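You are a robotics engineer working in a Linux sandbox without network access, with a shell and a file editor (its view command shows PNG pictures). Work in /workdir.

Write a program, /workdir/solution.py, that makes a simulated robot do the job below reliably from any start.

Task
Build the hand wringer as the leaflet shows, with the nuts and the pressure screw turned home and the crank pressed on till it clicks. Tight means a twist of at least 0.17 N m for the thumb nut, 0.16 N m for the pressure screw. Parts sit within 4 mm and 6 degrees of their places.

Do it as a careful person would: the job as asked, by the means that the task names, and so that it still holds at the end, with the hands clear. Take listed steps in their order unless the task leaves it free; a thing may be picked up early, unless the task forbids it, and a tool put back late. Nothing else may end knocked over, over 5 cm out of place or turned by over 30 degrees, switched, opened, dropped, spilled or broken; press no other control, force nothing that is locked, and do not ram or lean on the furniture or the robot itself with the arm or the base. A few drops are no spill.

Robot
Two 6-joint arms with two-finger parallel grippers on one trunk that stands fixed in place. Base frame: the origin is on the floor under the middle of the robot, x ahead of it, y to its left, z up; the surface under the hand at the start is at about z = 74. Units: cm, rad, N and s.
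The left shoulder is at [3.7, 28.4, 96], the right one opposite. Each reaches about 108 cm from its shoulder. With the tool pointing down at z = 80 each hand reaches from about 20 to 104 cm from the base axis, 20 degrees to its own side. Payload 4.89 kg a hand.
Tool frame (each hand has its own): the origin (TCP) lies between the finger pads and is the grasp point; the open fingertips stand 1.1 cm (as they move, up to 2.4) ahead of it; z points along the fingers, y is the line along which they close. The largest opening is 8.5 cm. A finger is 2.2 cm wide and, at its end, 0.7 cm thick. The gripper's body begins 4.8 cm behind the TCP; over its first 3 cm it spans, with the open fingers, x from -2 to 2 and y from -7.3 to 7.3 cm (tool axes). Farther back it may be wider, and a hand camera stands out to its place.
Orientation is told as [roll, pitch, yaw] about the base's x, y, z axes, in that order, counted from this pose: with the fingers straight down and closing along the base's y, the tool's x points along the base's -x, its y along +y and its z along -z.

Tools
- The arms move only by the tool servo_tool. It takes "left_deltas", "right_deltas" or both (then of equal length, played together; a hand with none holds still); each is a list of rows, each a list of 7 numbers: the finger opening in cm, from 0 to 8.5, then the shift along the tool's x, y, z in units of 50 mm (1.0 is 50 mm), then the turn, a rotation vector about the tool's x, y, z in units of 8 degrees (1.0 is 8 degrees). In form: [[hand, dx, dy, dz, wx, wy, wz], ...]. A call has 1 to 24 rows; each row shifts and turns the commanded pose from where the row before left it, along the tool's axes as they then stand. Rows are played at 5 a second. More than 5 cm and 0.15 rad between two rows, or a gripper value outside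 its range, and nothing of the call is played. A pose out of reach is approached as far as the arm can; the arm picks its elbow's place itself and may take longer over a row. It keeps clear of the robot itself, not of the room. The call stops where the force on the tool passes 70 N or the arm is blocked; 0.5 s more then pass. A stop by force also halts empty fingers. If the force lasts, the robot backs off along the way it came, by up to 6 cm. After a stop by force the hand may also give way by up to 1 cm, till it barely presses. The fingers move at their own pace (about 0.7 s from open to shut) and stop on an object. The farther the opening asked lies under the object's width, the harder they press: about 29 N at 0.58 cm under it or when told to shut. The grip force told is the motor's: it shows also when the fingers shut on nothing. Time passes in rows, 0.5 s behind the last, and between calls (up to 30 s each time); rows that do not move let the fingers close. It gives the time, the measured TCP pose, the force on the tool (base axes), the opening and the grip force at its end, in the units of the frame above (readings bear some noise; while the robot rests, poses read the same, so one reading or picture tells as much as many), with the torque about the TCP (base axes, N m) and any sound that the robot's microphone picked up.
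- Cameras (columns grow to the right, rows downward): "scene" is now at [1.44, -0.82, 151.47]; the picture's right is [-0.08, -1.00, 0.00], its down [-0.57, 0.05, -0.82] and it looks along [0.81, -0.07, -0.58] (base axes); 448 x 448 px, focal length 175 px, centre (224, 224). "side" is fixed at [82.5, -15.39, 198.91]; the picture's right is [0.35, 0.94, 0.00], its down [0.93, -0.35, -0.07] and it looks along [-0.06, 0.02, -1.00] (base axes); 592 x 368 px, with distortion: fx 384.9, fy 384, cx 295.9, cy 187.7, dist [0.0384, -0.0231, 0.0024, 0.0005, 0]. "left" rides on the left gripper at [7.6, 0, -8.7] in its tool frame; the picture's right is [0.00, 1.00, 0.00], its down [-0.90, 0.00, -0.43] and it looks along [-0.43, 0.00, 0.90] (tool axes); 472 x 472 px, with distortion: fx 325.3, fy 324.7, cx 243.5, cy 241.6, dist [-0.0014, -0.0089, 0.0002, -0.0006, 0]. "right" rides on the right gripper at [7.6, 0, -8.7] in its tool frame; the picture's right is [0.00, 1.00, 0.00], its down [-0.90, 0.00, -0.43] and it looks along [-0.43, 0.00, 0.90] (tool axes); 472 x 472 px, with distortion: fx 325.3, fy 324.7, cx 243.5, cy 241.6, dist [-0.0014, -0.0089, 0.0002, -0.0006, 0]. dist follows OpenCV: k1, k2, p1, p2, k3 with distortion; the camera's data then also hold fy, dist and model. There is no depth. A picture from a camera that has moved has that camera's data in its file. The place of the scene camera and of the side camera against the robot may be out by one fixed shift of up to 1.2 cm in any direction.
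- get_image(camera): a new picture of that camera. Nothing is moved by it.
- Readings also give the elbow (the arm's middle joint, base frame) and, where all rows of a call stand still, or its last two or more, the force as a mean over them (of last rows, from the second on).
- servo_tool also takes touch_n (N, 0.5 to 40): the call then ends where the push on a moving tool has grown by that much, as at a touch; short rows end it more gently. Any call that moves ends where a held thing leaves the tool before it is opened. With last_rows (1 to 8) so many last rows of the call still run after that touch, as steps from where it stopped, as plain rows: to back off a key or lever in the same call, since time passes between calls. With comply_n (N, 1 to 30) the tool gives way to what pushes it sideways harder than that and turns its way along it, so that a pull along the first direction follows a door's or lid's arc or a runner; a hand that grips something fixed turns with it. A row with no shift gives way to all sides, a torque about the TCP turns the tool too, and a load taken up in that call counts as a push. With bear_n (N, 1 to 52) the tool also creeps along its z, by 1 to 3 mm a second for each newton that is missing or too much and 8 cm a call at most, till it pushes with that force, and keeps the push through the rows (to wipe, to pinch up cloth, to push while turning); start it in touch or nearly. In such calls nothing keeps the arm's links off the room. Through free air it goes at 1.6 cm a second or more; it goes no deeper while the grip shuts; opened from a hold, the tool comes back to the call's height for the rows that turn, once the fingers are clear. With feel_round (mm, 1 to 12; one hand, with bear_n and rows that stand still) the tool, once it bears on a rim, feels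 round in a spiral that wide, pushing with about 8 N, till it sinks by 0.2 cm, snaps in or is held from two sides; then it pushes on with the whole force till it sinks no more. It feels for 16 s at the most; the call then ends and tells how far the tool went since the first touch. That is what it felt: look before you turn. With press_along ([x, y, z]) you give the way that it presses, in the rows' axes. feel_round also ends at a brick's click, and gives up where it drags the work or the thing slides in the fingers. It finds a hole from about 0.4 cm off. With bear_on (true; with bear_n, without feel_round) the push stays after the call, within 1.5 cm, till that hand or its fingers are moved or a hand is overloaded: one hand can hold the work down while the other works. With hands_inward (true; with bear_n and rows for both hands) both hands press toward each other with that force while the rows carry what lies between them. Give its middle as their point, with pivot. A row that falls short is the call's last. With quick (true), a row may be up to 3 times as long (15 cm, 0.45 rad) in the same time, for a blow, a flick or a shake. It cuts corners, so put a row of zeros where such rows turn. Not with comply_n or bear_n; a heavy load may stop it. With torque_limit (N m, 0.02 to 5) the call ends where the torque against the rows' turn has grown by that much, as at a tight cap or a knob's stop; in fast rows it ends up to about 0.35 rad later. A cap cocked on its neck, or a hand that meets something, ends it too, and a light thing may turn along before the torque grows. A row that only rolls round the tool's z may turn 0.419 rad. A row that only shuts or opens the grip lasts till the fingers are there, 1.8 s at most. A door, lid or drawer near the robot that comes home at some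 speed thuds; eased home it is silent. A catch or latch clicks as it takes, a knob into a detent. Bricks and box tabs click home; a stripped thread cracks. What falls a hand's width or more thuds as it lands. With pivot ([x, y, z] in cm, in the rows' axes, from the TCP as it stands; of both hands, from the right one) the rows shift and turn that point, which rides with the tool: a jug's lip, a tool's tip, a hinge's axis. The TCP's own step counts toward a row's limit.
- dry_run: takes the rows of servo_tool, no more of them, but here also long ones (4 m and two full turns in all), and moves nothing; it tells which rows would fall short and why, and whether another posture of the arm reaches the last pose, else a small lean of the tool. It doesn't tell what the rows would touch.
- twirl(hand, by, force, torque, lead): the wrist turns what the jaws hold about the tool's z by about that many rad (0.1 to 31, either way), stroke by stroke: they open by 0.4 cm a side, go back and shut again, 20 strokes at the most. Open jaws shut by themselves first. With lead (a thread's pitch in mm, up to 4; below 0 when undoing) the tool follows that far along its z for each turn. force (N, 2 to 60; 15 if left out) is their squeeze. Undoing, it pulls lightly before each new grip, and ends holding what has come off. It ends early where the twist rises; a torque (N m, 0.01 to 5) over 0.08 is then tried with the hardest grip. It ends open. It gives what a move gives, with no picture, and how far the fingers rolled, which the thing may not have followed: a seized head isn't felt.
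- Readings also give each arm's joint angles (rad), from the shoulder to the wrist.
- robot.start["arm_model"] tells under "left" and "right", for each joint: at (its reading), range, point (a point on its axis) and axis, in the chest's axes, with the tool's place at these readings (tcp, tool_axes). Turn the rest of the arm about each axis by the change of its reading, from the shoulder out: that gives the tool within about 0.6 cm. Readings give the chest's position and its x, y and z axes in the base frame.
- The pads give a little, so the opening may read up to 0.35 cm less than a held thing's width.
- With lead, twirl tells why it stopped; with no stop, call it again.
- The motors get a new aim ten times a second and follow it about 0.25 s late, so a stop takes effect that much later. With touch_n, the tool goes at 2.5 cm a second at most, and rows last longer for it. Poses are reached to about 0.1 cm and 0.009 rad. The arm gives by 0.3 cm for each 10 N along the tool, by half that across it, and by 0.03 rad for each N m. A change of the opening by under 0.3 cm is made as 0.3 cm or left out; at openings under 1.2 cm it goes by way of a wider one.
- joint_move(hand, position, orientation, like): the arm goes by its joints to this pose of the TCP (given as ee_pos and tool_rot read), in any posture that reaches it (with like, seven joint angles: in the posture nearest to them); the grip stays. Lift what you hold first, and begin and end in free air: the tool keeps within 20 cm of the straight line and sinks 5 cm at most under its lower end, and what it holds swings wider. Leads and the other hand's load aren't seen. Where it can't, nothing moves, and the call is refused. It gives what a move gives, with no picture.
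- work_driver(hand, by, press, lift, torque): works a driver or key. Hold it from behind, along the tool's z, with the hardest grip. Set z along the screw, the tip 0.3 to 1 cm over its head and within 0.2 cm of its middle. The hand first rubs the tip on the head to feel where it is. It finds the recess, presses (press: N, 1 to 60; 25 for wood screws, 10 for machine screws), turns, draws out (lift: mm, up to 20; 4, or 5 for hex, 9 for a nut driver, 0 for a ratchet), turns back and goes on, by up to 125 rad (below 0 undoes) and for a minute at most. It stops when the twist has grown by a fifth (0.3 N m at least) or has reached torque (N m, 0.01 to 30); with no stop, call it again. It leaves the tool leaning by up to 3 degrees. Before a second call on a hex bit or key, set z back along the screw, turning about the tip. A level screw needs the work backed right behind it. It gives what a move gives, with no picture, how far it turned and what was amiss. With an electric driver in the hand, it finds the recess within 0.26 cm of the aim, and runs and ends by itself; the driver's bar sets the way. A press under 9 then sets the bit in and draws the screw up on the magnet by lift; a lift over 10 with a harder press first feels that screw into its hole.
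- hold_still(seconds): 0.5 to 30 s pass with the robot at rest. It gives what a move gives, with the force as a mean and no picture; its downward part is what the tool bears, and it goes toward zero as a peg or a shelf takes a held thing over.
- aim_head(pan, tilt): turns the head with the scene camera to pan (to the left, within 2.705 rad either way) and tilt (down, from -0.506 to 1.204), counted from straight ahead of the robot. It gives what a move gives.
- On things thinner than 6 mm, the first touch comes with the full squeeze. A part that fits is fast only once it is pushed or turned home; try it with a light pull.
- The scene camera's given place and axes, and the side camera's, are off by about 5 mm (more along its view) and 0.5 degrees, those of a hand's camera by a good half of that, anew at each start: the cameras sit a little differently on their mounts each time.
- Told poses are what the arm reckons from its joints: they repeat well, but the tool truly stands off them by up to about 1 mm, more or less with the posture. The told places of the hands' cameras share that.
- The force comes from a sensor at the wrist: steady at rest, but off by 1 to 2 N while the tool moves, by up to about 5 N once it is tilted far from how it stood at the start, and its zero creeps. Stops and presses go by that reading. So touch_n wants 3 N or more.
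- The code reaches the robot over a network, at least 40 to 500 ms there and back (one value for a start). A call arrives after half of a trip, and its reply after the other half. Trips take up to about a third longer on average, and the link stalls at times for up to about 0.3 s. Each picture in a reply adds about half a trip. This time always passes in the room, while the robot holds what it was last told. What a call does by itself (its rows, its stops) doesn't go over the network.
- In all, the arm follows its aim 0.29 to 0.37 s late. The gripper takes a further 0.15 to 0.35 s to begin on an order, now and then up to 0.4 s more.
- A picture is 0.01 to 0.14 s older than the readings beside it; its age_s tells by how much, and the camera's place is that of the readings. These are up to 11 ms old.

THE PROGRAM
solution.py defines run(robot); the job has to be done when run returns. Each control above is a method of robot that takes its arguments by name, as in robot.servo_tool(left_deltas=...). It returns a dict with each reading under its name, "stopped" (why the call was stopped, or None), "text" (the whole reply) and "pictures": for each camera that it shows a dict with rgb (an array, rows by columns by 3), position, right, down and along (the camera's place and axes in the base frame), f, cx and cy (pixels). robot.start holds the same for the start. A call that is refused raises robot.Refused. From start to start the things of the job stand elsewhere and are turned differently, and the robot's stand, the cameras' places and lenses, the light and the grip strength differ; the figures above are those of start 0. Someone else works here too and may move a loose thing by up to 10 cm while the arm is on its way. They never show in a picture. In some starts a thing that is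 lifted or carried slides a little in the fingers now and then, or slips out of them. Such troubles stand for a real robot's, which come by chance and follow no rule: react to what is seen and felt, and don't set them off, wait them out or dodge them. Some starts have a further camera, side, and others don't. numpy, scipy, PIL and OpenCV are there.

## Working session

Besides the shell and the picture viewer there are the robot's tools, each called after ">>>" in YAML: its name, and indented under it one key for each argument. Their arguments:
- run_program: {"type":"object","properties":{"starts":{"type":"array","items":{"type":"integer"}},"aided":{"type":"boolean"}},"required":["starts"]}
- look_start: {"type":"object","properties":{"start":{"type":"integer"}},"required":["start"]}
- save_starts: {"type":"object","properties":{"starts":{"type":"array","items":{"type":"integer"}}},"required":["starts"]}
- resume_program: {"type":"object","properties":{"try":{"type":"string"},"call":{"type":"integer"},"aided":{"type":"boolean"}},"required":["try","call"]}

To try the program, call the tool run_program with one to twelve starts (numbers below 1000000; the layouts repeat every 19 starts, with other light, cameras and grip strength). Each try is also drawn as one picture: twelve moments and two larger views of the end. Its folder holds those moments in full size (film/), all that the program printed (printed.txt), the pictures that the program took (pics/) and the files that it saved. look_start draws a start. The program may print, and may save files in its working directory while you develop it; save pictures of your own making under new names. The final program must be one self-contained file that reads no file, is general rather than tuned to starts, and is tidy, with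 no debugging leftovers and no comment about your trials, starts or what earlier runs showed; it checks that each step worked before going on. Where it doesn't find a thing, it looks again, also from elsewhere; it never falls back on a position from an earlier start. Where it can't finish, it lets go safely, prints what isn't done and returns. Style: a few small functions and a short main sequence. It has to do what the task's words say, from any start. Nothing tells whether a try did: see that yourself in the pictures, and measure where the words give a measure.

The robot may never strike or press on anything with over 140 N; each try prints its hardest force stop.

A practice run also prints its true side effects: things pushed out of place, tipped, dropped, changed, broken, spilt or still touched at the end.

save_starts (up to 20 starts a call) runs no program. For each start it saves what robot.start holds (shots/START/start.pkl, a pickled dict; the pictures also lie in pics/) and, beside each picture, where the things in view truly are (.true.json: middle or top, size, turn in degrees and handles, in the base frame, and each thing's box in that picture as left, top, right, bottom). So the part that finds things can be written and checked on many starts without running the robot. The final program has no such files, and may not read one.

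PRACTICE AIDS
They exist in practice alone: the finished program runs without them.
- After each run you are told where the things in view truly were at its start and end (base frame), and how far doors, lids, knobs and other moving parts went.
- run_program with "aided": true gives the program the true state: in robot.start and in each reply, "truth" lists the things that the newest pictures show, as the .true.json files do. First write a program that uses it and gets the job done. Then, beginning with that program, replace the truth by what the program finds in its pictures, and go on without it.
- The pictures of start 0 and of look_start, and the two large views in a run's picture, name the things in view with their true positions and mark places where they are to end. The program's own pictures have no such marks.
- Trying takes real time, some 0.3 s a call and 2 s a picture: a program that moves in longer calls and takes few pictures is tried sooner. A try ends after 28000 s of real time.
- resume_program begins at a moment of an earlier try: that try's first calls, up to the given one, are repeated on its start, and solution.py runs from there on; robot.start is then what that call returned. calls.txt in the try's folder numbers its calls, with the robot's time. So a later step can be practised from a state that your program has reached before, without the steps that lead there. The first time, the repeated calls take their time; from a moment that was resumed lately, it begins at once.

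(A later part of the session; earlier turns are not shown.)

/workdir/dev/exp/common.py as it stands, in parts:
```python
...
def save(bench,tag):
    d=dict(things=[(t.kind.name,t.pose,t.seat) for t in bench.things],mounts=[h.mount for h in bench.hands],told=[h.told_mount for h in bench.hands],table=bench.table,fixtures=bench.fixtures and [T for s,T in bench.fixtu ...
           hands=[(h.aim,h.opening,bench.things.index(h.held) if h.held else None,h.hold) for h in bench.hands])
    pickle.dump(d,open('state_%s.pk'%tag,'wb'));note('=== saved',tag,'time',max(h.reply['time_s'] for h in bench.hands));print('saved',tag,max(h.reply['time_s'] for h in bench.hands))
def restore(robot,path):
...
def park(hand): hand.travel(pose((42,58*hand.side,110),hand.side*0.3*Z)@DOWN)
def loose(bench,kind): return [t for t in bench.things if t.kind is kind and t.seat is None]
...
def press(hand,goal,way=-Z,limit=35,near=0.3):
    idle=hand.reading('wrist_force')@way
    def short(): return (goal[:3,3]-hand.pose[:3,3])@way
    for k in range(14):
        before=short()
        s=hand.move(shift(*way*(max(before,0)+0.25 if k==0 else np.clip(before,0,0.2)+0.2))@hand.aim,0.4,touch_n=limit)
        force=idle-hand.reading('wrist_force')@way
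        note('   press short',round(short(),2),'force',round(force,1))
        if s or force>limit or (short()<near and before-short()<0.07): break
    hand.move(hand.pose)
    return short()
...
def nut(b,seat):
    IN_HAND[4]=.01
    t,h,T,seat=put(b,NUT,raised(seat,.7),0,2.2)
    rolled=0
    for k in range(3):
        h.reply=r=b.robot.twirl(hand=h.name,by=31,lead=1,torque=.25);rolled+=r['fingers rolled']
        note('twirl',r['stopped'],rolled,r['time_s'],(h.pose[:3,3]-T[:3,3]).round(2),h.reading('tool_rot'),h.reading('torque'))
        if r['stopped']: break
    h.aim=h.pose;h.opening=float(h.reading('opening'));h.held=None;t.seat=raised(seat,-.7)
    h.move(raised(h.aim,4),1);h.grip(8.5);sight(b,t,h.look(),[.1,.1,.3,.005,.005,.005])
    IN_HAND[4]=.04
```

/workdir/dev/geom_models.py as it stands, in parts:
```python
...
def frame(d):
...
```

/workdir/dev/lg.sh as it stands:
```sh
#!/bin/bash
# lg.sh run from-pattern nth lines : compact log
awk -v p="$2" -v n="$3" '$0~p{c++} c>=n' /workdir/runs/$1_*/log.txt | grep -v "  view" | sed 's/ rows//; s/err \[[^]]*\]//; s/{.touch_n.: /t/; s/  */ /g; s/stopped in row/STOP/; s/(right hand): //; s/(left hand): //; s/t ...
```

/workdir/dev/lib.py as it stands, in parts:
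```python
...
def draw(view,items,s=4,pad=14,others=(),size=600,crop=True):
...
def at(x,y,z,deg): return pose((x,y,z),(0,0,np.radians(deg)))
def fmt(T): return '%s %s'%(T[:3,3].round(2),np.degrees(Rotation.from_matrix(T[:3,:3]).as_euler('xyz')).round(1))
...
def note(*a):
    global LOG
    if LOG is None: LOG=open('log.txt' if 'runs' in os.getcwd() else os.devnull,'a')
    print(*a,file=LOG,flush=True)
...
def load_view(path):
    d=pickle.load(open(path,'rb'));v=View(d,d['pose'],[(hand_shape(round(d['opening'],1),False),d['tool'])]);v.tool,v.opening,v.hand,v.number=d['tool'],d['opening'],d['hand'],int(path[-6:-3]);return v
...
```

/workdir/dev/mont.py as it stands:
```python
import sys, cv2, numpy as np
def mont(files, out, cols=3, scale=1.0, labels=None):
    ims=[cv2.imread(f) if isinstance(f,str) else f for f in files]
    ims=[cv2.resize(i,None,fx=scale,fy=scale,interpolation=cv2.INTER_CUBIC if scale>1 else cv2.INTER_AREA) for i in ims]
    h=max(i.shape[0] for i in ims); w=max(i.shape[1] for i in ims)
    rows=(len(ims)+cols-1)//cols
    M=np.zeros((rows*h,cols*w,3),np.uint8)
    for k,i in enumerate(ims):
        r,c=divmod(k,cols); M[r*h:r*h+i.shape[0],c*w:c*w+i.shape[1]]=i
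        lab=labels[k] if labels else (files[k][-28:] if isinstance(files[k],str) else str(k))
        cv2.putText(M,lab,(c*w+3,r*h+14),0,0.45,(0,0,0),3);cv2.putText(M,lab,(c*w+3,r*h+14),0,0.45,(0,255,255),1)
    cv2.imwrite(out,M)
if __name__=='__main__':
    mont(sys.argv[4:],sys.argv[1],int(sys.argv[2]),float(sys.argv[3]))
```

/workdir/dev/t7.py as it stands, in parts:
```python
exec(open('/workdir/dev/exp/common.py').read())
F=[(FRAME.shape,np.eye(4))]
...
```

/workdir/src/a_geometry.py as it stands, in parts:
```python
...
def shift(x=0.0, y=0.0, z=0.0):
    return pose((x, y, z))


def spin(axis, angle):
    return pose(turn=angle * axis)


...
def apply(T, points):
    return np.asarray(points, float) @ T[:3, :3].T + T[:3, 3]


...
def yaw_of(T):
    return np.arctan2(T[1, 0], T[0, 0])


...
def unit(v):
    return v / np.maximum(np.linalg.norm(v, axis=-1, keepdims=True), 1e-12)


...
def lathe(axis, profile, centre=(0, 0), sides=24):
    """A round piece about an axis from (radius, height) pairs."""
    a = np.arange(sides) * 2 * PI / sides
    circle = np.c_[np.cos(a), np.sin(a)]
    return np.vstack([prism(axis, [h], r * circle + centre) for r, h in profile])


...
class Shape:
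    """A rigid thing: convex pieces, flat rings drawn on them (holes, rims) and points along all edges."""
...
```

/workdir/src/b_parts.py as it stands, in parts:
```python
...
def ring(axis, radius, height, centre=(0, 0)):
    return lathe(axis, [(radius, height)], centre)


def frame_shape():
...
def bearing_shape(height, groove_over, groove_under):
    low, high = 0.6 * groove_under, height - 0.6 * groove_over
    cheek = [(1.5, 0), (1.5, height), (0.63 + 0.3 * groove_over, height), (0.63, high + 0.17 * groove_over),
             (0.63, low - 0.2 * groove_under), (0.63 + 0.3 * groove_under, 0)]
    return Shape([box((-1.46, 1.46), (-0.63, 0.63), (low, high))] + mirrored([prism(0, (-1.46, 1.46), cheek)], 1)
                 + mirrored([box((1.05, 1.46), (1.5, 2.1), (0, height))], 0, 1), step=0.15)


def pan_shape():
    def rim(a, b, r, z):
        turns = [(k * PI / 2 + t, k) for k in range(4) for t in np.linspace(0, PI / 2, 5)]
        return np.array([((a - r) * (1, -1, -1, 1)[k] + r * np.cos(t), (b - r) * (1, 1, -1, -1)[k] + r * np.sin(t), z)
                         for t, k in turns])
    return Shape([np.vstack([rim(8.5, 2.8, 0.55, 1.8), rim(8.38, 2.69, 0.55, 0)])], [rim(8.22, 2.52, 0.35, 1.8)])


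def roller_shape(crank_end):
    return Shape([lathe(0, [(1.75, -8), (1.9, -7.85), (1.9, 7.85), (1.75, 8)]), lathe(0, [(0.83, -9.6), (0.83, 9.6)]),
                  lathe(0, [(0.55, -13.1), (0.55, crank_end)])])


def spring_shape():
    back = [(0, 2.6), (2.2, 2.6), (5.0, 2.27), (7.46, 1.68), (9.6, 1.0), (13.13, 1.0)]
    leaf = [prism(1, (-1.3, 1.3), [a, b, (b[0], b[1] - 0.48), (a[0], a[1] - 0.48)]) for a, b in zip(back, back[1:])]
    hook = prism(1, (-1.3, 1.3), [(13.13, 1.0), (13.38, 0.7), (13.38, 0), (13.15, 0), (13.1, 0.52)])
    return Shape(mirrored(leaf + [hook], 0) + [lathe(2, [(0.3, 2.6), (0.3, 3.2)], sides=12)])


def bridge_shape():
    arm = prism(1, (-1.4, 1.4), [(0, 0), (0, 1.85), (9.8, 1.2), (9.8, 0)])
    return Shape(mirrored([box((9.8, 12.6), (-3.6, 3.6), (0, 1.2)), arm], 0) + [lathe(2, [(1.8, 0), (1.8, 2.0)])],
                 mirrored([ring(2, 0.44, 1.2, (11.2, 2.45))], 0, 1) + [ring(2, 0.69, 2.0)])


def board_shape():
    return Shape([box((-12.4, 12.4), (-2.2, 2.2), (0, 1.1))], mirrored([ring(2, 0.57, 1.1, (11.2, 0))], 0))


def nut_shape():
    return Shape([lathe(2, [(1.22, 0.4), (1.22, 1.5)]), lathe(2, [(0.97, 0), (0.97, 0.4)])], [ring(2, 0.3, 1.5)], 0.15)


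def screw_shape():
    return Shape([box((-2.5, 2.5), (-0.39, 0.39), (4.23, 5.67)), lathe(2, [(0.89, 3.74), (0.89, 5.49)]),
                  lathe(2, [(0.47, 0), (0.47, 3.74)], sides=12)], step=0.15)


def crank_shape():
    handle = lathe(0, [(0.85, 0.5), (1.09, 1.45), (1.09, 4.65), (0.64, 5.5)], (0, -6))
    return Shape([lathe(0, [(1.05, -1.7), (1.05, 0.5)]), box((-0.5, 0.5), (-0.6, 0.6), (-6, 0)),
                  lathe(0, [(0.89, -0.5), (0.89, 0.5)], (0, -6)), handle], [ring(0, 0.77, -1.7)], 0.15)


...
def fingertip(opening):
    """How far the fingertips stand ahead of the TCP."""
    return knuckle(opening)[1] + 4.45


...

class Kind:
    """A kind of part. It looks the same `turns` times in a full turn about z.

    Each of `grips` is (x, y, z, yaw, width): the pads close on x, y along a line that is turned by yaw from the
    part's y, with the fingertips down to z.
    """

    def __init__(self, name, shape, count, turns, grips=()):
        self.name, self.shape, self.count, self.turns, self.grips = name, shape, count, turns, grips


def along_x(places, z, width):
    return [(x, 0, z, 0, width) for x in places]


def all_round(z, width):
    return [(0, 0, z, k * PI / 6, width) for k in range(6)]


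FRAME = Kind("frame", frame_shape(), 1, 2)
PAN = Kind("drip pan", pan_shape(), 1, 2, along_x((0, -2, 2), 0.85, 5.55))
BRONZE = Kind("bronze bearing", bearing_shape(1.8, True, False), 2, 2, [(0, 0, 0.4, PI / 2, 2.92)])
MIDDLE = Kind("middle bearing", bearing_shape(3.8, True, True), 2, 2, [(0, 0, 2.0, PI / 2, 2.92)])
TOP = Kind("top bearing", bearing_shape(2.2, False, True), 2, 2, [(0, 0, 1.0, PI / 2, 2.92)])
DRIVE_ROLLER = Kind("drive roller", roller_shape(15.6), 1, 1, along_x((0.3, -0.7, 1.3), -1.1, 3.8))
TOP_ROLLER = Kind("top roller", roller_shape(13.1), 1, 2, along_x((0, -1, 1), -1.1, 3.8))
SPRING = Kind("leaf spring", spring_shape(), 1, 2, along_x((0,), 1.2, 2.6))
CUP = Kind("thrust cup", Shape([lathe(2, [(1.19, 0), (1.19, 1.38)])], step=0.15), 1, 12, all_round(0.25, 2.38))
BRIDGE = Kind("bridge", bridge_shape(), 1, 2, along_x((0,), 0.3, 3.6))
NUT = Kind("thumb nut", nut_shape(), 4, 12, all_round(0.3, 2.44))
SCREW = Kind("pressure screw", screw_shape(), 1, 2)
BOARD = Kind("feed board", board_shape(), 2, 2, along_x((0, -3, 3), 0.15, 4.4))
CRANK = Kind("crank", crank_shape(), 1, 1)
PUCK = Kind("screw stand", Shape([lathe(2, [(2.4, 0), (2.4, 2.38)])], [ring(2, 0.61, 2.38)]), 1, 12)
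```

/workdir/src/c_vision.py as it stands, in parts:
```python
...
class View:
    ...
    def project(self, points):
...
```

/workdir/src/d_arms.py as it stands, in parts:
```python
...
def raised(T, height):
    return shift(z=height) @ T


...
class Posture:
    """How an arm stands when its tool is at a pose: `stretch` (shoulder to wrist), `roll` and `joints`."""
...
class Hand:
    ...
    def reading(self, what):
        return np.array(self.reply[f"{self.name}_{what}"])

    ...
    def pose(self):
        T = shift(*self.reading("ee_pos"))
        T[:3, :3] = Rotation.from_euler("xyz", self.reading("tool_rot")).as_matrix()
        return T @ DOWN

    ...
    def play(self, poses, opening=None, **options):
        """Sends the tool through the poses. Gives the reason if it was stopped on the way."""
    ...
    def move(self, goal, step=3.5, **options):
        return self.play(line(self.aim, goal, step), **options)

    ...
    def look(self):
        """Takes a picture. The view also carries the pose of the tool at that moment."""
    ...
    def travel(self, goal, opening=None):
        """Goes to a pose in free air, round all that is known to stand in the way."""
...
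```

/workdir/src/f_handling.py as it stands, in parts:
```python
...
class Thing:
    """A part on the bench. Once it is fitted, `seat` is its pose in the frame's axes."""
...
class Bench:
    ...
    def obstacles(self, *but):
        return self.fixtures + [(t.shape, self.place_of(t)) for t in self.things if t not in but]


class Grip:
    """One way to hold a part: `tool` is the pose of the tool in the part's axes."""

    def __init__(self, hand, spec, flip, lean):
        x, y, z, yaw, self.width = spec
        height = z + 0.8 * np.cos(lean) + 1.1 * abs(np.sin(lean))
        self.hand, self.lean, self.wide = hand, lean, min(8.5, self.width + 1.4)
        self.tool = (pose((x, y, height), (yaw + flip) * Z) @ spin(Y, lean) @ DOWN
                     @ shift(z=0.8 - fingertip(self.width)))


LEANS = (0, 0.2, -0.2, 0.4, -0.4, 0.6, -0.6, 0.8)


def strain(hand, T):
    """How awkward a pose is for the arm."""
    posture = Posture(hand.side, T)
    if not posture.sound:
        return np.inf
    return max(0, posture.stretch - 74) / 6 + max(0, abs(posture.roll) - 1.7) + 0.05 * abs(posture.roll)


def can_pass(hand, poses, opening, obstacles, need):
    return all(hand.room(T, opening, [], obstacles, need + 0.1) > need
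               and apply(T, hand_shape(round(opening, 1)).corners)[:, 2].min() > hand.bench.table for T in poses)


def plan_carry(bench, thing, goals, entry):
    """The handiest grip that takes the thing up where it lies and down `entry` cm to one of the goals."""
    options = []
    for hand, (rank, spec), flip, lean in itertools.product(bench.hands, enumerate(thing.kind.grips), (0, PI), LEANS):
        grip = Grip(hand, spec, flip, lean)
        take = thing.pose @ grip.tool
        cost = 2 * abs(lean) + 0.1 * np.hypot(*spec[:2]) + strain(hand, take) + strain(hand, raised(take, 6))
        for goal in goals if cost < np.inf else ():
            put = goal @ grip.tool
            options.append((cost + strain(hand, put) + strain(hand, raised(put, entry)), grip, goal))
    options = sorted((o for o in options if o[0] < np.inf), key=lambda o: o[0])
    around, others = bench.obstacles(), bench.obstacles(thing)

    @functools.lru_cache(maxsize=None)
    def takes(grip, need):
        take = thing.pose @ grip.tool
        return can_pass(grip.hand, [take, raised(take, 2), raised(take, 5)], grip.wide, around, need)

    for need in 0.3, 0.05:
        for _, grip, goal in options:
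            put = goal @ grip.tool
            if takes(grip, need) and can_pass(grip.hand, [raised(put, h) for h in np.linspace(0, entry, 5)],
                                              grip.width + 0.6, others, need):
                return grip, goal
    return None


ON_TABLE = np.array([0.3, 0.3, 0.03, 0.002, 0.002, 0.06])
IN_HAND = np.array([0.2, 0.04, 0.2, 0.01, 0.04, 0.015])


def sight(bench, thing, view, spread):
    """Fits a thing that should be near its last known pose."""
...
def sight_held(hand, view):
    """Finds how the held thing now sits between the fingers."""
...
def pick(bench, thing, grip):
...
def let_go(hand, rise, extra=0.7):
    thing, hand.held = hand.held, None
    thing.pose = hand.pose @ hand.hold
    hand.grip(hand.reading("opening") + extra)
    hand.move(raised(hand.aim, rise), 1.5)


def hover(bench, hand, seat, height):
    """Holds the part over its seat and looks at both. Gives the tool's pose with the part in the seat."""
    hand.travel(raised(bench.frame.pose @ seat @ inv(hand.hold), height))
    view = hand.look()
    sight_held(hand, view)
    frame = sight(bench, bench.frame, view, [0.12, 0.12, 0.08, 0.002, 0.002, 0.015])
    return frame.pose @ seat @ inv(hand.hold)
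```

```bash
cd /workdir && cat > dev/t8.py <<'EOF'
exec(open('/workdir/dev/lib.py').read())
v=load_view(sorted(glob.glob('runs/018_start1/views/*.pk'))[-1])
S=at(54.21,-20.56,74.87,-51.7)@spin(Y,PI/2)@spin(Z,PI/2)@shift(z=-4.95)
C=at(64.69,-15.89,75.09,18.5)@spin(X,PI/2)
out=[]
for sh,T in (SCREW.shape,S),(CRANK.shape,C):
    f=Fit([(v,sh)],T,shift(*apply(T,sh.centre)),[.5,.5,.03,.003,.003,.1]);print(f.score,f.evidence,f.step.round(2),f.pose.round(3).tolist());out.append((sh,f.pose))
cv2.imwrite('dev/tmp/a.jpg',draw(v,out,crop=False,size=800))
EOF
python3 dev/t8.py
```

```text
0.39634846645430777 85.09087673228895 [-0.13 -0.12  0.    0.   -0.   -0.02] [[0.794, -0.0, 0.607, 51.05], [0.607, -0.0, -0.794, -16.766], [0.0, 1.0, 0.0, 74.871], [0.0, 0.0, 0.0, 1.0]]
0.21690410531020454 70.29239970049048 [-0.55  0.08 -0.    0.   -0.    0.11] [[0.91, -0.0, 0.416, 64.514], [0.416, -0.0, -0.91, -15.882], [0.0, 1.0, -0.0, 75.089], [0.0, 0.0, 0.0, 1.0]]
```

View /workdir/dev/tmp/a.jpg

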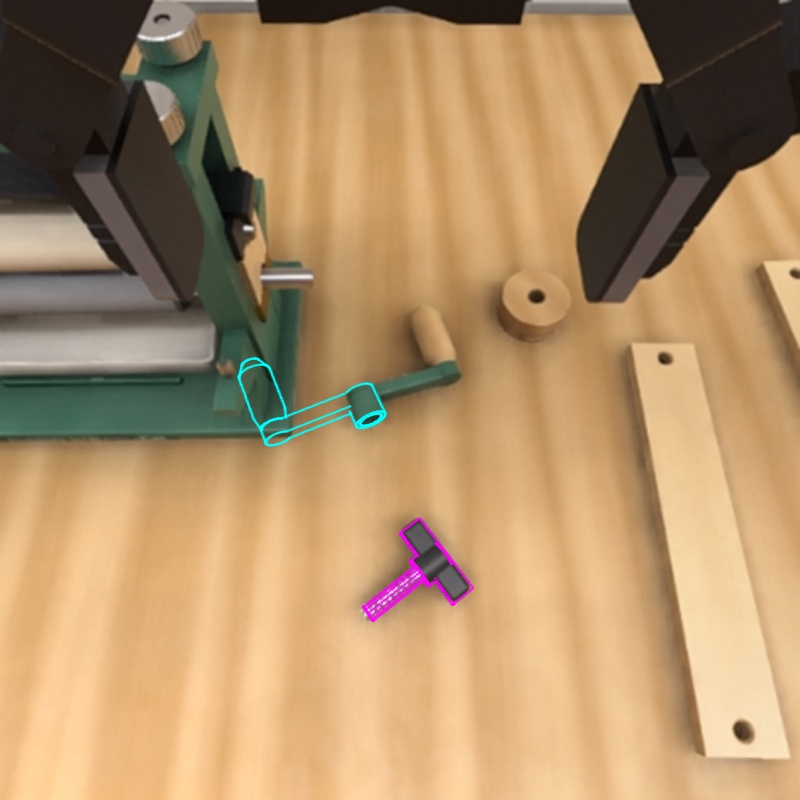

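```bash
cd /workdir && python3 - <<'EOF'
import re
s=open('src/b_parts.py').read()
i=s.index('class Kind:')
s=s[:i]+'''class Kind:
    """A kind of part.

    `pinches` are the ways to hold it, each as a point, the line along which the pads close, and the width there.
    `alike` are the turns after which it fits its seat as before.
    """

    def __init__(self, name, shape, count, pinches=(), alike=(np.eye(4),)):
        self.name, self.shape, self.count, self.pinches, self.alike = name, shape, count, pinches, alike


def turns(axis, count):
    return [spin(axis, 2 * PI * k / count) for k in range(count)]


def pinches(points, axis, width):
    return [(np.array(point, float), axis, width) for point in points]


def all_round(z, width):
    return [(z * Z, turn[:3, 0], width) for turn in turns(Z, 12)[:6]]


HALF_TURNS = turns(Z, 2)
ROLLS = [spin(X, 0.2 * k) for k in range(-3, 4)]
FRAME = Kind("frame", frame_shape(), 1)
PAN = Kind("drip pan", pan_shape(), 1, pinches([(x, 0, 1.65) for x in (0, -2, 2)], Y, 5.55), HALF_TURNS)
BRONZE = Kind("bronze bearing", bearing_shape(1.8, True, False), 2, pinches([(0, 0, 1.2)], X, 2.92), HALF_TURNS)
MIDDLE = Kind("middle bearing", bearing_shape(3.8, True, True), 2, pinches([(0, 0, 2.8)], X, 2.92), HALF_TURNS)
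TOP = Kind("top bearing", bearing_shape(2.2, False, True), 2, pinches([(0, 0, 1.8)], X, 2.92), HALF_TURNS)
DRIVE_ROLLER = Kind("drive roller", roller_shape(15.6), 1, pinches([(x, 0, -0.3) for x in (0.3, -0.7, 1.3)], Y, 3.8),
                    ROLLS)
TOP_ROLLER = Kind("top roller", roller_shape(13.1), 1, pinches([(x, 0, -0.3) for x in (0, -1, 1)], Y, 3.8),
                  [a @ b for a in HALF_TURNS for b in ROLLS])
SPRING = Kind("leaf spring", spring_shape(), 1, pinches([(0, 0, 2.0)], Y, 2.6), HALF_TURNS)
CUP = Kind("thrust cup", Shape([lathe(2, [(1.19, 0), (1.19, 1.38)])], step=0.15), 1, all_round(1.05, 2.38), turns(Z, 12))
BRIDGE = Kind("bridge", bridge_shape(), 1, pinches([(0, 0, 1.1)], Y, 3.6), HALF_TURNS)
NUT = Kind("thumb nut", nut_shape(), 4, all_round(1.1, 2.44), turns(Z, 12))
SCREW = Kind("pressure screw", screw_shape(), 1, pinches([(0, 0, 4.95)], X, 5.0), turns(Z, 12))
BOARD = Kind("feed board", board_shape(), 2, pinches([(x, 0, 0.95) for x in (0, -3, 3)], Y, 4.4), HALF_TURNS)
CRANK = Kind("crank", crank_shape(), 1, pinches([(0, 0, z) for z in (-2.6, -3.3)], X, 1.0), turns(X, 24))
PUCK = Kind("screw stand", Shape([lathe(2, [(2.4, 0), (2.4, 2.38)])], [ring(2, 0.61, 2.38)]), 1)
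'''
open('src/b_parts.py','w').write(s)
s=open('src/f_handling.py').read()
i=s.index('class Grip:');j=s.index('def strain')
s=s[:i]+'''class Grip:
    """One way to take a part that lies at T: `tool` is the pose of the tool in the part's axes."""

    def __init__(self, hand, T, pinch, flip, lean):
        point, axis, self.width = pinch
        point, across = apply(T, point), flip * T[:3, :3] @ axis
        tips = max(point[2] - 0.8, hand.bench.table + 0.12)
        tool = shift(*point[:2], tips + 0.8 * np.cos(lean) + 1.1 * abs(np.sin(lean)))
        tool[:3, :3] = np.array([unit(np.cross(across, Z)), across, unit(Z - across[2] * across)]).T
        self.hand, self.lean, self.wide = hand, lean, min(8.5, self.width + 1.4)
        self.tool = inv(T) @ tool @ spin(Y, lean) @ DOWN @ shift(z=0.8 - fingertip(self.width))


LEANS = (0, 0.2, -0.2, 0.4, -0.4, 0.6, -0.6, 0.8, -0.8)


'''+s[j:]
i=s.index('def plan_carry');j=s.index('ON_TABLE =')
s=s[:i]+'''def plan_carry(bench, thing, goals, entry):
    """The handiest grip that takes the thing up where it lies and in to one of the goals from `entry` (a shift)."""
    options = []
    for hand, pinch, flip, lean in itertools.product(bench.hands, thing.kind.pinches, (1, -1), LEANS):
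        if abs(thing.pose[2, :3] @ pinch[1]) > 0.3:
            continue
        grip = Grip(hand, thing.pose, pinch, flip, lean)
        take = thing.pose @ grip.tool
        cost = (abs(lean) + 0.1 * np.linalg.norm(pinch[0] - thing.kind.pinches[0][0])
                + strain(hand, take) + strain(hand, raised(take, 6)))
        for goal in goals if cost < np.inf else ():
            put = goal @ grip.tool
            if put[2, 2] < -0.45:
                options.append((cost + np.arccos(-put[2, 2] * 0.999) + strain(hand, put)
                                + strain(hand, shift(*entry) @ put), grip, goal))
    options = sorted((o for o in options if o[0] < np.inf), key=lambda o: o[0])
    around, others = bench.obstacles(), bench.obstacles(thing)

    @functools.lru_cache(maxsize=None)
    def takes(grip, need):
        take = thing.pose @ grip.tool
        return can_pass(grip.hand, [take, raised(take, 2), raised(take, 5)], grip.wide, around, need)

    for need in 0.3, 0.05:
        for _, grip, goal in options:
            way = [shift(*share * entry) @ goal @ grip.tool for share in np.linspace(0, 1, 5)]
            if takes(grip, need) and can_pass(grip.hand, way, grip.width + 0.6, others, need):
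                return grip, goal
    return None


'''+s[j:]
open('src/f_handling.py','w').write(s)
EOF
cat >> dev/exp/common.py <<'EOF'
def put(bench,kind,seat,drop,entry,k=0):
    t=loose(bench,kind)[k];note('=====',kind.name)
    goals=[bench.frame.pose@raised(seat,drop)@S for S in kind.alike]
    grip,goal=plan_carry(bench,t,goals,entry*Z);hand=grip.hand
    note('plan',hand.name,grip.lean,fmt(t.pose@grip.tool),fmt(goal@grip.tool))
    rel=inv(bench.frame.pose)@goal
    for h in bench.hands:
        if h is not hand and h.aim[1,3]*h.side<50: park(h)
    pick(bench,t,grip)
    T=hover(bench,hand,rel,entry+1.5)
    hand.move(raised(T,entry),1.5)
    s=hand.move(raised(T,0.6),0.3,touch_n=4) or hand.move(raised(T,-0.3),0.12,touch_n=4)
    note('stop',bool(s),'at',(hand.pose[:3,3]-T[:3,3]).round(2))
    return t,hand,T,raised(rel,-drop)
def screw_at(): 
    T=np.array([[0.794, -0.0, 0.607, 51.05], [0.607, -0.0, -0.794, -16.766], [0.0, 1.0, 0.0, 74.871], [0.0, 0.0, 0.0, 1.0]]);T[:3,:3]=Rotation.from_matrix(T[:3,:3]).as_matrix();return T
EOF
cat > solution.py <<'EOF'
exec(open('/workdir/dev/exp/common.py').read())
def run(robot):
    b=restore(robot,'/workdir/runs/018_start1/state_12.pk')
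    b.things+=[Thing(SCREW,screw_at()),Thing(CRANK,at(64.69,-15.89,75.09,18.5)@spin(X,-PI/2))]
    try:
        sight(b,b.things[-1],b.hands[1].look(),[.5,.5,.03,.003,.003,.1])
        t,h,T,seat=put(b,SCREW,shift(z=20.0),0,2.0)
        v=h.look();sight_held(h,v)
        let_go(h,3);t.seat=inv(b.frame.pose)@t.pose
        f=sight(b,t,h.look(),[.1,.1,.2,.05,.05,.1]);t.seat=inv(b.frame.pose)@f.pose
        save(b,'13')
        yaw=yaw_of(f.pose)
        opts=[pose(apply(f.pose,(0,0,4.95)),(yaw+q)*Z)@DOWN@shift(z=0.6-fingertip(5)) for q in (PI/2,-PI/2)]
        G=min(opts,key=lambda G:Posture(h.side,G).roll if Posture(h.side,G).sound else 9)
        h.travel(raised(G,3),6.6);f=sight(b,t,h.look(),[.1,.1,.2,.05,.05,.1]);h.move(G,.5,touch_n=5);print(h.grip(4))
        z0=h.pose[2,3]
        for k in range(12):
            for j in range(3):
                s=h.play([h.aim@spin(Z,PI/3*q/6)@shift(z=.2/6*q/6) for q in range(1,7)],torque_limit=.2)
                print(k,j,round(h.pose[2,3]-z0,2),h.reading('tool_rot')[2],h.reading('wrist_force'),h.reading('torque'),h.reading('opening'),s)
                if s: break
            if s: break
            h.grip(6.4);h.play([h.aim@spin(Z,-PI*q/8) for q in range(1,9)])
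            if k%2: f=sight(b,t,h.look(),[.05,.05,.5,.005,.005,.1]);print('z',f.pose[2,3]-74);t.seat=inv(b.frame.pose)@f.pose
            h.grip(4)
        save(b,'14')
    except Exception:
        traceback.print_exc(file=sys.stdout)
EOF
```

```text
(no output)
```

>>> resume_program:
  try: "runs/018_start1"
  call: 485
  aided: true

```text
start 1: the program ran to its end; ended at 1734 s after 111 calls; force stops 0; side effects: none; picture: runs/019_start1/film.png
truly, at the start (base frame, cm): wringer frame middle [68.6, 2.4, 84.9], turned -88.0 degrees; drip pan middle [48.8, -28.8, 74.9], turned 6.0 degrees; bronze bearing middle [46.5, 15.3, 74.9], turned -83.0 degrees; bronze bearing middle [43.5, -18.8, 74.9], turned -106.0 degrees; middle bearing middle [50.5, -10.5, 75.9], turned -165.0 degrees; middle bearing middle [49.5, 9.3, 75.9], turned -81.0 degrees; top bearing middle [42.2, 4.1, 75.1], turned -89.0 degrees; top bearing middle [43.4, -11.9, 75.1], turned -109.0 degrees; drive roller middle [59.1, 22.0, 76.7], turned 90.0 degrees; top roller middle [57.8, 29.0, 76.7], turned -90.0 degrees; leaf spring middle [59.7, 54.5, 75.6], turned 139.0 degrees; thrust cup middle [83.4, -35.8, 74.7], turned 169.0 degrees; top bridge middle [57.2, 38.8, 75.0], turned 1.0 degrees; feed board middle [56.9, -36.7, 74.5], turned -1.0 degrees; feed board middle [64.4, -49.0, 74.5], turned 4.0 degrees; thumb nut middle [39.7, 14.5, 74.7], turned -106.0 degrees
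truly, at the end (base frame, cm): wringer frame middle [68.6, 2.4, 84.9], turned -88.0 degrees; drip pan middle [68.7, 2.3, 76.5], turned 92.0 degrees; bronze bearing middle [68.3, 13.6, 81.9], turned -88.0 degrees; bronze bearing middle [69.0, -8.8, 81.9], turned -88.0 degrees; middle bearing middle [69.0, -8.8, 84.7], turned 92.0 degrees; middle bearing middle [68.3, 13.6, 84.7], turned -88.0 degrees; top bearing middle [68.3, 13.6, 87.8], turned -88.0 degrees; top bearing middle [69.0, -8.8, 87.8], turned -88.0 degrees; drive roller middle [68.5, 1.1, 82.8], turned 2.0 degrees; top roller middle [68.6, 2.5, 86.6], turned -178.0 degrees; leaf spring middle [68.5, 2.4, 90.0], turned 92.0 degrees; thrust cup middle [68.6, 2.3, 91.7], turned -159.0 degrees; top bridge middle [68.5, 2.4, 94.2], turned -88.0 degrees; feed board middle [56.9, -36.7, 74.5], turned -1.0 degrees; feed board middle [64.4, -49.0, 74.5], turned 4.0 degrees; thumb nut middle [65.9, 13.5, 95.1], turned -118.0 degrees
saved 13 1558.6
4.08
0 0 -0.08 -0.546 [ 0.5 -0.4  0.4] [0.09 0.04 0.  ] 4.08 None
0 1 -0.06 -1.593 [ 0.3 -0.3  0.4] [0.08 0.03 0.  ] 4.08 None
0 2 -0.13 -2.625 [ 0.  -0.2 -0.3] [ 0.06 -0.03  0.  ] 4.08 None
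1 0 -0.24 -0.546 [ 0.3 -0.4  0.2] [0.08 0.02 0.  ] 4.08 None
1 1 -0.29 -1.594 [ 0.5 -0.2  0.3] [0.05 0.04 0.01] 4.08 None
1 2 -0.37 -2.623 [ 0.8 -0.3  0.3] [0.05 0.09 0.  ] 4.08 None
z 21.46157570409578
2 0 -0.37 -0.546 [ 0.4 -0.5  0.2] [ 0.1   0.03 -0.01] 4.08 None
2 1 -0.5 -1.594 [ 0.5 -0.5  0.3] [0.1  0.04 0.01] 4.08 None
2 2 -0.48 -2.627 [0.2 0.1 0.1] [-0.01  0.01 -0.01] 4.08 None
3 0 -0.64 -0.546 [ 0.4 -0.1  0.2] [0.04 0.03 0.01] 3.96 None
3 1 -0.6 -1.599 [ 0.3 -0.2  0.3] [0.05 0.01 0.  ] 3.96 None
3 2 -0.71 -2.623 [ 0.4 -0.1  0.2] [0.05 0.03 0.  ] 3.96 None
z 21.308749860579283
4 0 -0.82 -0.544 [ 0.4 -0.4  0.1] [0.07 0.05 0.01] 3.96 None
4 1 -0.81 -1.595 [ 0.4 -0.3  0.2] [0.07 0.03 0.  ] 3.96 None
4 2 -0.87 -2.623 [0.5 0.  0.2] [0.03 0.05 0.01] 3.96 None
5 0 -0.93 -0.548 [ 0.3 -0.3  0.4] [ 0.06  0.02 -0.01] 3.96 None
5 1 -0.99 -1.591 [ 0.3 -0.1  0.1] [0.03 0.01 0.  ] 3.96 None
5 2 -1.04 -2.625 [ 0.4 -0.1  0.4] [0.04 0.04 0.  ] 3.96 None
z 21.318129856930867
6 0 -1.08 -0.548 [ 0.7 -0.2  0.4] [0.06 0.07 0.  ] 3.96 None
6 1 -1.17 -1.595 [ 0.7 -0.3  0.1] [0.06 0.07 0.01] 3.96 None
6 2 -1.22 -2.623 [ 0.4 -0.1  0.1] [ 0.03  0.05 -0.01] 3.96 None
7 0 -1.35 -0.548 [ 0.7 -0.4  0.2] [0.07 0.06 0.  ] 3.96 None
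7 1 -1.33 -1.595 [ 0.3 -0.1  0.3] [0.03 0.   0.01] 3.96 None
7 2 -1.42 -2.625 [ 0.7 -0.4  0.3] [0.08 0.08 0.01] 3.96 None
z 21.231005313692876
8 0 -1.51 -0.552 [ 0.5 -0.4  0.1] [0.08 0.04 0.01] 3.96 None
8 1 -1.56 -1.594 [ 0.7 -0.2  0.2] [0.05 0.06 0.01] 3.96 None
8 2 -1.54 -2.623 [ 0.4 -0.1  0.1] [0.03 0.03 0.01] 3.96 None
9 0 -1.63 -0.546 [ 0.3 -0.1  0.4] [0.03 0.03 0.02] 3.96 None
9 1 -1.69 -1.594 [ 0.6 -0.1  0. ] [0.03 0.05 0.01] 3.96 None
9 2 -1.78 -2.627 [ 0.4 -0.3  0.4] [0.06 0.05 0.01] 3.96 None
z 21.08867580991206
10 0 -1.86 -0.546 [ 0.5 -0.1  0.1] [0.04 0.06 0.01] 3.96 None
10 1 -1.9 -1.594 [ 0.7 -0.2  0.3] [0.06 0.07 0.  ] 3.96 None
10 2 -1.95 -2.625 [0.6 0.  0.1] [0.02 0.07 0.  ] 3.96 None
11 0 -2.05 -0.545 [ 0.5 -0.1  0.3] [0.04 0.05 0.  ] 3.96 None
11 1 -2.06 -1.593 [ 0.8 -0.2 -0.1] [0.06 0.1  0.  ] 3.96 None
11 2 -2.1 -2.624 [ 0.7 -0.2  0.2] [0.05 0.09 0.01] 3.96 None
z 21.0439569896387
saved 14 1733.5
```

```bash
cd /workdir; cat runs/019_start1/printed.txt | sed 's/  */ /g' | cut -c1-150 | head -50; dev/lg.sh 019 "sight crank" 1 30
```

```text
saved 13 1558.6
4.08
0 0 -0.08 -0.546 [ 0.5 -0.4 0.4] [0.09 0.04 0. ] 4.08 None
0 1 -0.06 -1.593 [ 0.3 -0.3 0.4] [0.08 0.03 0. ] 4.08 None
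0 2 -0.13 -2.625 [ 0. -0.2 -0.3] [ 0.06 -0.03 0. ] 4.08 None
1 0 -0.24 -0.546 [ 0.3 -0.4 0.2] [0.08 0.02 0. ] 4.08 None
1 1 -0.29 -1.594 [ 0.5 -0.2 0.3] [0.05 0.04 0.01] 4.08 None
1 2 -0.37 -2.623 [ 0.8 -0.3 0.3] [0.05 0.09 0. ] 4.08 None
z 21.46157570409578
2 0 -0.37 -0.546 [ 0.4 -0.5 0.2] [ 0.1 0.03 -0.01] 4.08 None
2 1 -0.5 -1.594 [ 0.5 -0.5 0.3] [0.1 0.04 0.01] 4.08 None
2 2 -0.48 -2.627 [0.2 0.1 0.1] [-0.01 0.01 -0.01] 4.08 None
3 0 -0.64 -0.546 [ 0.4 -0.1 0.2] [0.04 0.03 0.01] 3.96 None
3 1 -0.6 -1.599 [ 0.3 -0.2 0.3] [0.05 0.01 0. ] 3.96 None
3 2 -0.71 -2.623 [ 0.4 -0.1 0.2] [0.05 0.03 0. ] 3.96 None
z 21.308749860579283
4 0 -0.82 -0.544 [ 0.4 -0.4 0.1] [0.07 0.05 0.01] 3.96 None
4 1 -0.81 -1.595 [ 0.4 -0.3 0.2] [0.07 0.03 0. ] 3.96 None
4 2 -0.87 -2.623 [0.5 0. 0.2] [0.03 0.05 0.01] 3.96 None
5 0 -0.93 -0.548 [ 0.3 -0.3 0.4] [ 0.06 0.02 -0.01] 3.96 None
5 1 -0.99 -1.591 [ 0.3 -0.1 0.1] [0.03 0.01 0. ] 3.96 None
5 2 -1.04 -2.625 [ 0.4 -0.1 0.4] [0.04 0.04 0. ] 3.96 None
z 21.318129856930867
6 0 -1.08 -0.548 [ 0.7 -0.2 0.4] [0.06 0.07 0. ] 3.96 None
6 1 -1.17 -1.595 [ 0.7 -0.3 0.1] [0.06 0.07 0.01] 3.96 None
6 2 -1.22 -2.623 [ 0.4 -0.1 0.1] [ 0.03 0.05 -0.01] 3.96 None
7 0 -1.35 -0.548 [ 0.7 -0.4 0.2] [0.07 0.06 0. ] 3.96 None
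7 1 -1.33 -1.595 [ 0.3 -0.1 0.3] [0.03 0. 0.01] 3.96 None
7 2 -1.42 -2.625 [ 0.7 -0.4 0.3] [0.08 0.08 0.01] 3.96 None
z 21.231005313692876
8 0 -1.51 -0.552 [ 0.5 -0.4 0.1] [0.08 0.04 0.01] 3.96 None
8 1 -1.56 -1.594 [ 0.7 -0.2 0.2] [0.05 0.06 0.01] 3.96 None
8 2 -1.54 -2.623 [ 0.4 -0.1 0.1] [0.03 0.03 0.01] 3.96 None
9 0 -1.63 -0.546 [ 0.3 -0.1 0.4] [0.03 0.03 0.02] 3.96 None
9 1 -1.69 -1.594 [ 0.6 -0.1 0. ] [0.03 0.05 0.01] 3.96 None
9 2 -1.78 -2.627 [ 0.4 -0.3 0.4] [0.06 0.05 0.01] 3.96 None
z 21.08867580991206
10 0 -1.86 -0.546 [ 0.5 -0.1 0.1] [0.04 0.06 0.01] 3.96 None
10 1 -1.9 -1.594 [ 0.7 -0.2 0.3] [0.06 0.07 0. ] 3.96 None
10 2 -1.95 -2.625 [0.6 0. 0.1] [0.02 0.07 0. ] 3.96 None
11 0 -2.05 -0.545 [ 0.5 -0.1 0.3] [0.04 0.05 0. ] 3.96 None
11 1 -2.06 -1.593 [ 0.8 -0.2 -0.1] [0.06 0.1 0. ] 3.96 None
11 2 -2.1 -2.624 [ 0.7 -0.2 0.2] [0.05 0.09 0.01] 3.96 None
z 21.0439569896387
saved 14 1733.5
sight crank [-0.089 -0.131 -0.001 -0. -0. -0.006] 0.61 67 [ 64.6 -16.02 75.09] [-90. -0. 18.2]
===== pressure screw
plan right 0.8 [ 54.63 -21.45 76.38] [180. -45.8 127.4] [67.26 1.61 99.89] [-180. 44.2 -148.3]
 1531.2 r 12 at [ 54.59 -21.44 83.38] F [-1.1 -1.5 2.4] T [-0.07 -0.33 -0.09] open 8.52/8.50 grip 0 
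sight pressure screw [-0.025 0.043 0.001 0. 0. 0.023] 0.39 129 [ 51.02 -16.72 74.87] [90. -0. 38.7]
 1534.1 r 2 at [ 54.7 -21.34 79.36] F [-1.1 -1.3 2.5] T [-0.09 -0.34 -0.1 ] open 6.44/6.40 grip 0 
 1536.2 r 6 t6} at [ 54.69 -21.31 76.3 ] F [-1.3 -1.2 2.5] T [-0.12 -0.35 -0.11] open 6.44/6.40 grip 0 
 1538.2 r 3 at [ 54.7 -21.31 76.32] F [-1.2 -1.3 3.1] T [-0.11 -0.34 -0.09] open 5.29/4.00 grip 32 
 1539.9 r 4 at [ 54.7 -21.33 80.38] F [-0.9 -1.2 1.7] T [-0.09 -0.3 -0.08] open 5.29/4.00 grip 32 
 1545.7 r 24 at [ 65.86 -1.19 107.44] F [-1.4 0.3 -1.8] T [ 0.02 -0.28 -0.1 ] open 5.29/4.00 grip 32 
 1547.8 r 6 at [ 67.43 1.52 103.46] F [-1.2 0.7 -1.5] T [-0.03 -0.21 -0.13] open 5.29/4.00 grip 31 
held pressure screw [ 0.036 0.044 -0.088 -0.002 0.079 0.003] 0.42 193
sight frame [-0.005 -0.004 -0.074 -0. 0.001 -0.001] 0.55 97 [68.55 2.4 73.93] [ -0. -0. -88.4]
 1550.9 r 2 at [ 67.37 1.57 101.61] F [-1.8 1. -1.6] T [-0.03 -0.26 -0.18] open 5.29/4.00 grip 32 
 1552.5 r 5 t4} at [ 67.35 1.56 101.21] F [-1.9 0.8 -1.2] T [-0.04 -0.25 -0.18] open 5.29/4.00 grip 32 STOP 4 touch
stop True at [-0.02 -0.05 1.51]
held pressure screw [ 0.134 0.012 -0.164 0.001 0.008 -0.001] 0.39 196
 1556.1 r 3 at [ 67.35 1.56 101.21] F [-1.7 1.1 -1.1] T [-0.06 -0.26 -0.2 ] open 6.09/5.99 grip 0 {'heard': 'thud, thud'}
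 1557.3 r 2 at [ 67.37 1.58 104.21] F [-1.7 1. -1.7] T [-0.01 -0.32 -0.21] open 6.09/5.99 grip 0 
sight pressure screw [ 0.045 -0.04 -0.06 0.005 0.059 -0.058] 0.13 176 [68.38 2.2 95.38] [ 3. -1.9 118.6]
=== saved 13 time 1558.6
 1561.6 r 8 at [ 68.68 2.14 104.82] F [ 0.3 -0.7 0.1] T [ 0.12 0.01 -0.01] open 6.68/6.60 grip 0 
sight pressure screw [ 0.003 -0.051 -0.06 0.049 -0.044 -0.058] 0.09 105 [68.38 2.15 95.32] [ -0.5 -3.3 115.4]
 1565.5 r 6 t5} at [ 68.69 2.15 101.78] F [ 0.3 -0.5 0.4] T [0.09 0.02 0. ] open 6.68/6.60 grip 0 
 1567.5 r 3 at [ 68.68 2.16 101.81] F [ 0.6 -0.1 0.4] T [0.04 0.05 0. ] open 4.08/4.00 grip 0 
 1569.6 r 6 {'torque_limit': 0.2} at [ 68.68 2.17 101.73] F [ 0.5 -0.4 0.4] T [0.09 0.04 0. ] open 4.08/4.00 grip 0 
 1571.7 r 6 {'torque_limit': 0.2} at [ 68.68 2.17 101.75] F [ 0.3 -0.3 0.4] T [0.08 0.03 0. ] open 4.08/4.00 grip 0 
 1573.8 r 6 {'torque_limit': 0.2} at [ 68.77 1.96 101.68] F [ 0. -0.2 -0.3] T [ 0.06 -0.03 0. ] open 4.08/4.00 grip 0 
 1576.0 r 3 at [ 68.73 1.96 101.69] F [ 0.3 -0.3 -0.1] T [0.08 0.02 0. ] open 6.44/6.40 grip 0 
 1578.5 r 8 at [ 68.68 2.2 101.67] F [ 0.4 -0.4 0.1] T [ 0.08 0.03 -0.01] open 6.48/6.40 grip 0 
```

```bash
cd /workdir && ls runs/019_start1/over | head -12; python3 - <<'EOF'
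exec(open('/workdir/dev/lib.py').read())
ims=[]
for n in (2,3,4):
    v=load_view('runs/019_start1/views/%03d.pk'%n)
    im=cv2.rotate(v.rgb.astype(np.uint8)[120:420,90:390,::-1],cv2.ROTATE_180);ims.append(cv2.resize(im,(600,600),interpolation=cv2.INTER_CUBIC))
o=[cv2.imread(f) for f in sorted(glob.glob('runs/019_start1/over/00[234]_[hp]*'))]
o=[cv2.resize(i,None,fx=600/max(i.shape[:2]),fy=600/max(i.shape[:2])) for i in o]
o=[np.pad(i,((0,600-i.shape[0]),(0,600-i.shape[1]),(0,0))) for i in o]
cv2.imwrite('dev/tmp/a.jpg',np.vstack([np.hstack(ims),np.hstack(o[:3])]))
EOF
```

```text
001_crank.jpg
002_pressure screw.jpg
003_frame.jpg
003_held.jpg
004_held.jpg
005_pressure screw.jpg
006_pressure screw.jpg
007_pressure screw.jpg
008_pressure screw.jpg
009_pressure screw.jpg
010_pressure screw.jpg
011_pressure screw.jpg
```

View /workdir/dev/tmp/a.jpg

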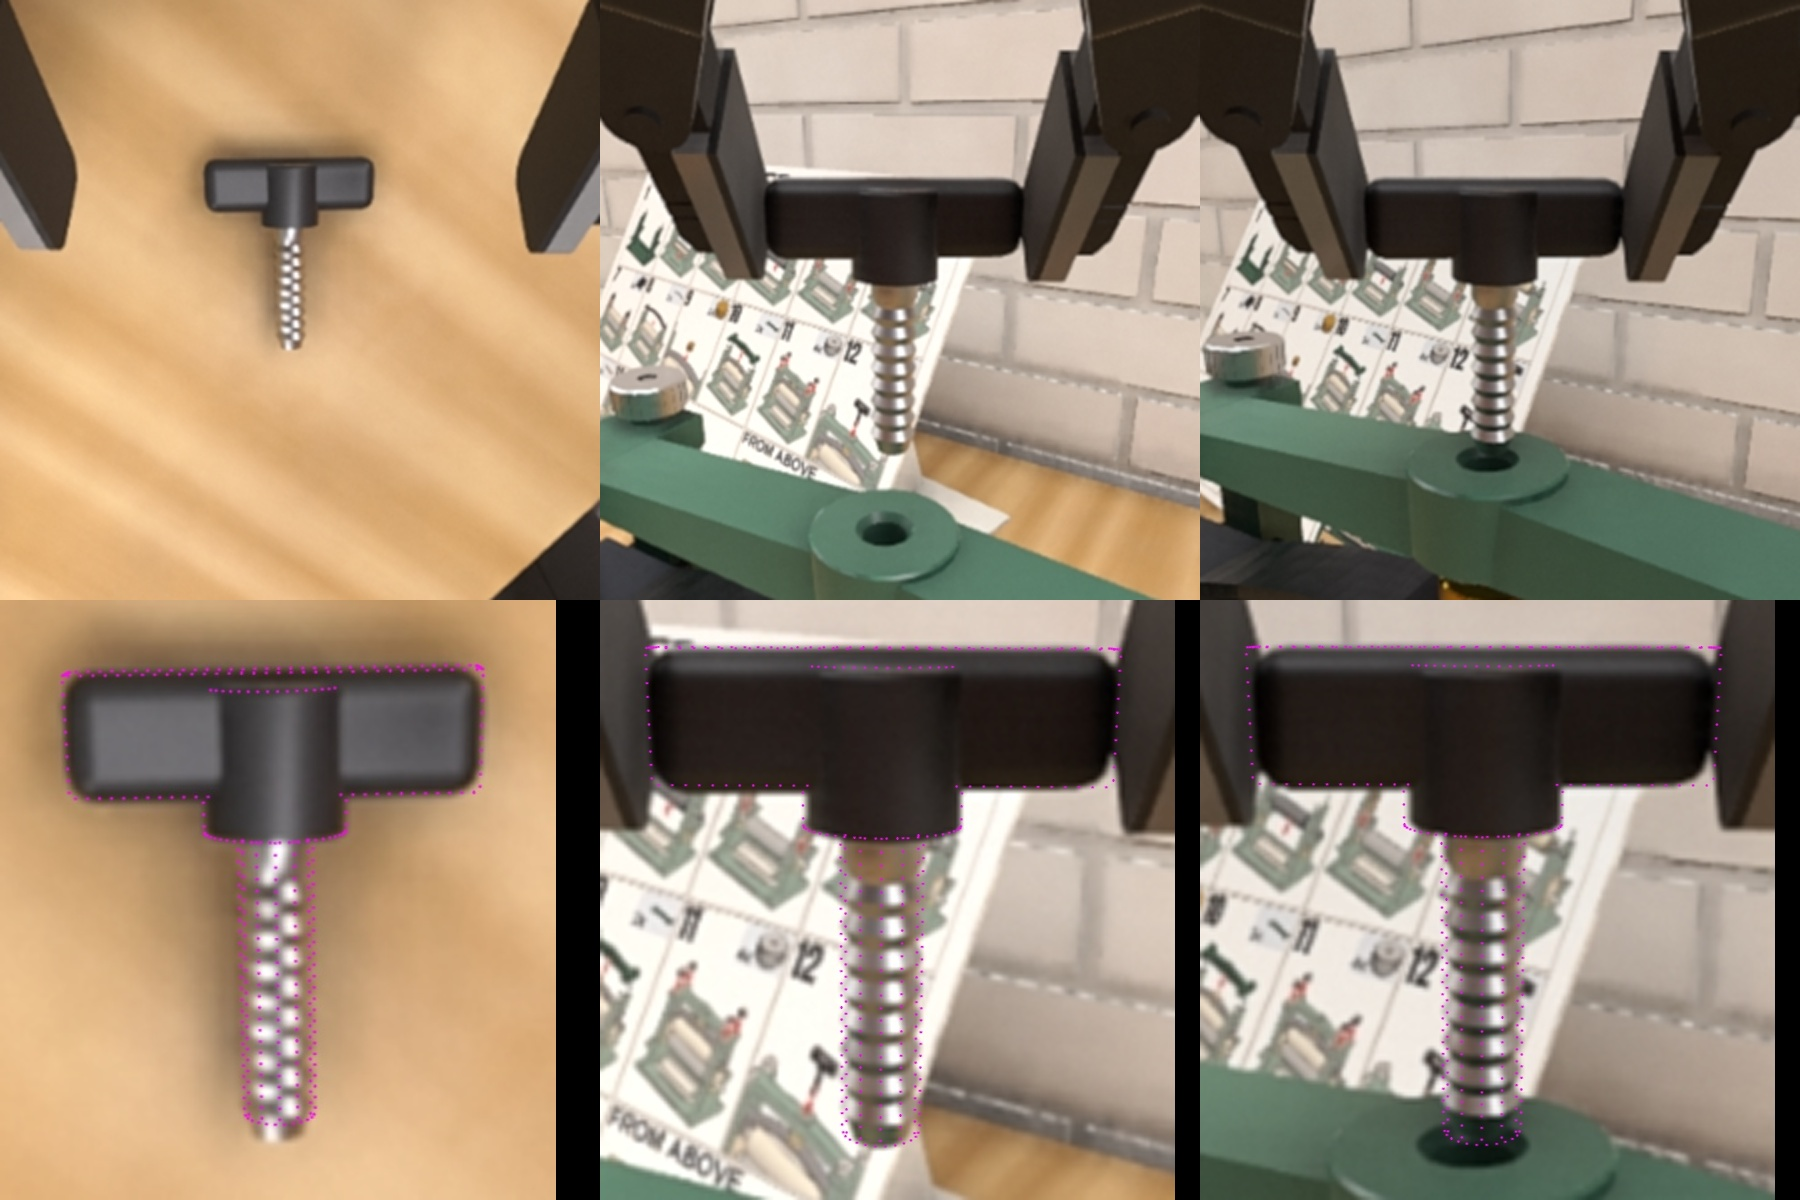

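```bash
cd /workdir && cat >> dev/lib.py <<'EOF'
def ortho(view,T,xs,ys,ppc=60,grid=True):
    "rectify plane z=0 of T; grid every cm"
    x=np.arange(xs[0],xs[1],1/ppc);y=np.arange(ys[1],ys[0],-1/ppc)
    P=np.stack([*np.meshgrid(x,y),np.zeros((len(y),len(x)))],-1)
    im=cv2.remap(view.rgb,view.project(apply(T,P)).astype(np.float32),None,cv2.INTER_CUBIC).clip(0,255).astype(np.uint8)[:,:,::-1].copy()
    if grid:
        for a in np.arange(np.ceil(xs[0]*2)/2,xs[1],.5):
            for b in np.arange(np.ceil(ys[0]*2)/2,ys[1],.5):
                cv2.circle(im,(int(round((a-xs[0])*ppc)),int(round((ys[1]-b)*ppc))),2 if a%1==0 and b%1==0 else 1,(0,0,255) if a==0 or b==0 else (255,255,0),-1)
    return im
EOF
python3 - <<'EOF'
exec(open('/workdir/dev/exp/common.py').read())
v=load_view('runs/019_start1/views/002.pk')
T=at(51.02,-16.72,74.87,37.4)@spin(X,PI/2)
T=shift(*(apply(at(51.02,-16.72,74.87,38.7)@spin(X,PI/2),(0,0,4.9))-apply(T,(0,0,4.9))))@T
a=ortho(v,T@spin(X,PI/2),(-3,3),(-1,6.5),100)
v1=load_view('runs/019_start1/views/001.pk')
b=ortho(v1,T@spin(X,PI/2),(-3,3),(-1,6.5),100)
cv2.imwrite('dev/tmp/a.jpg',np.hstack([a,b]))
EOF
```

```text
(no output)
```

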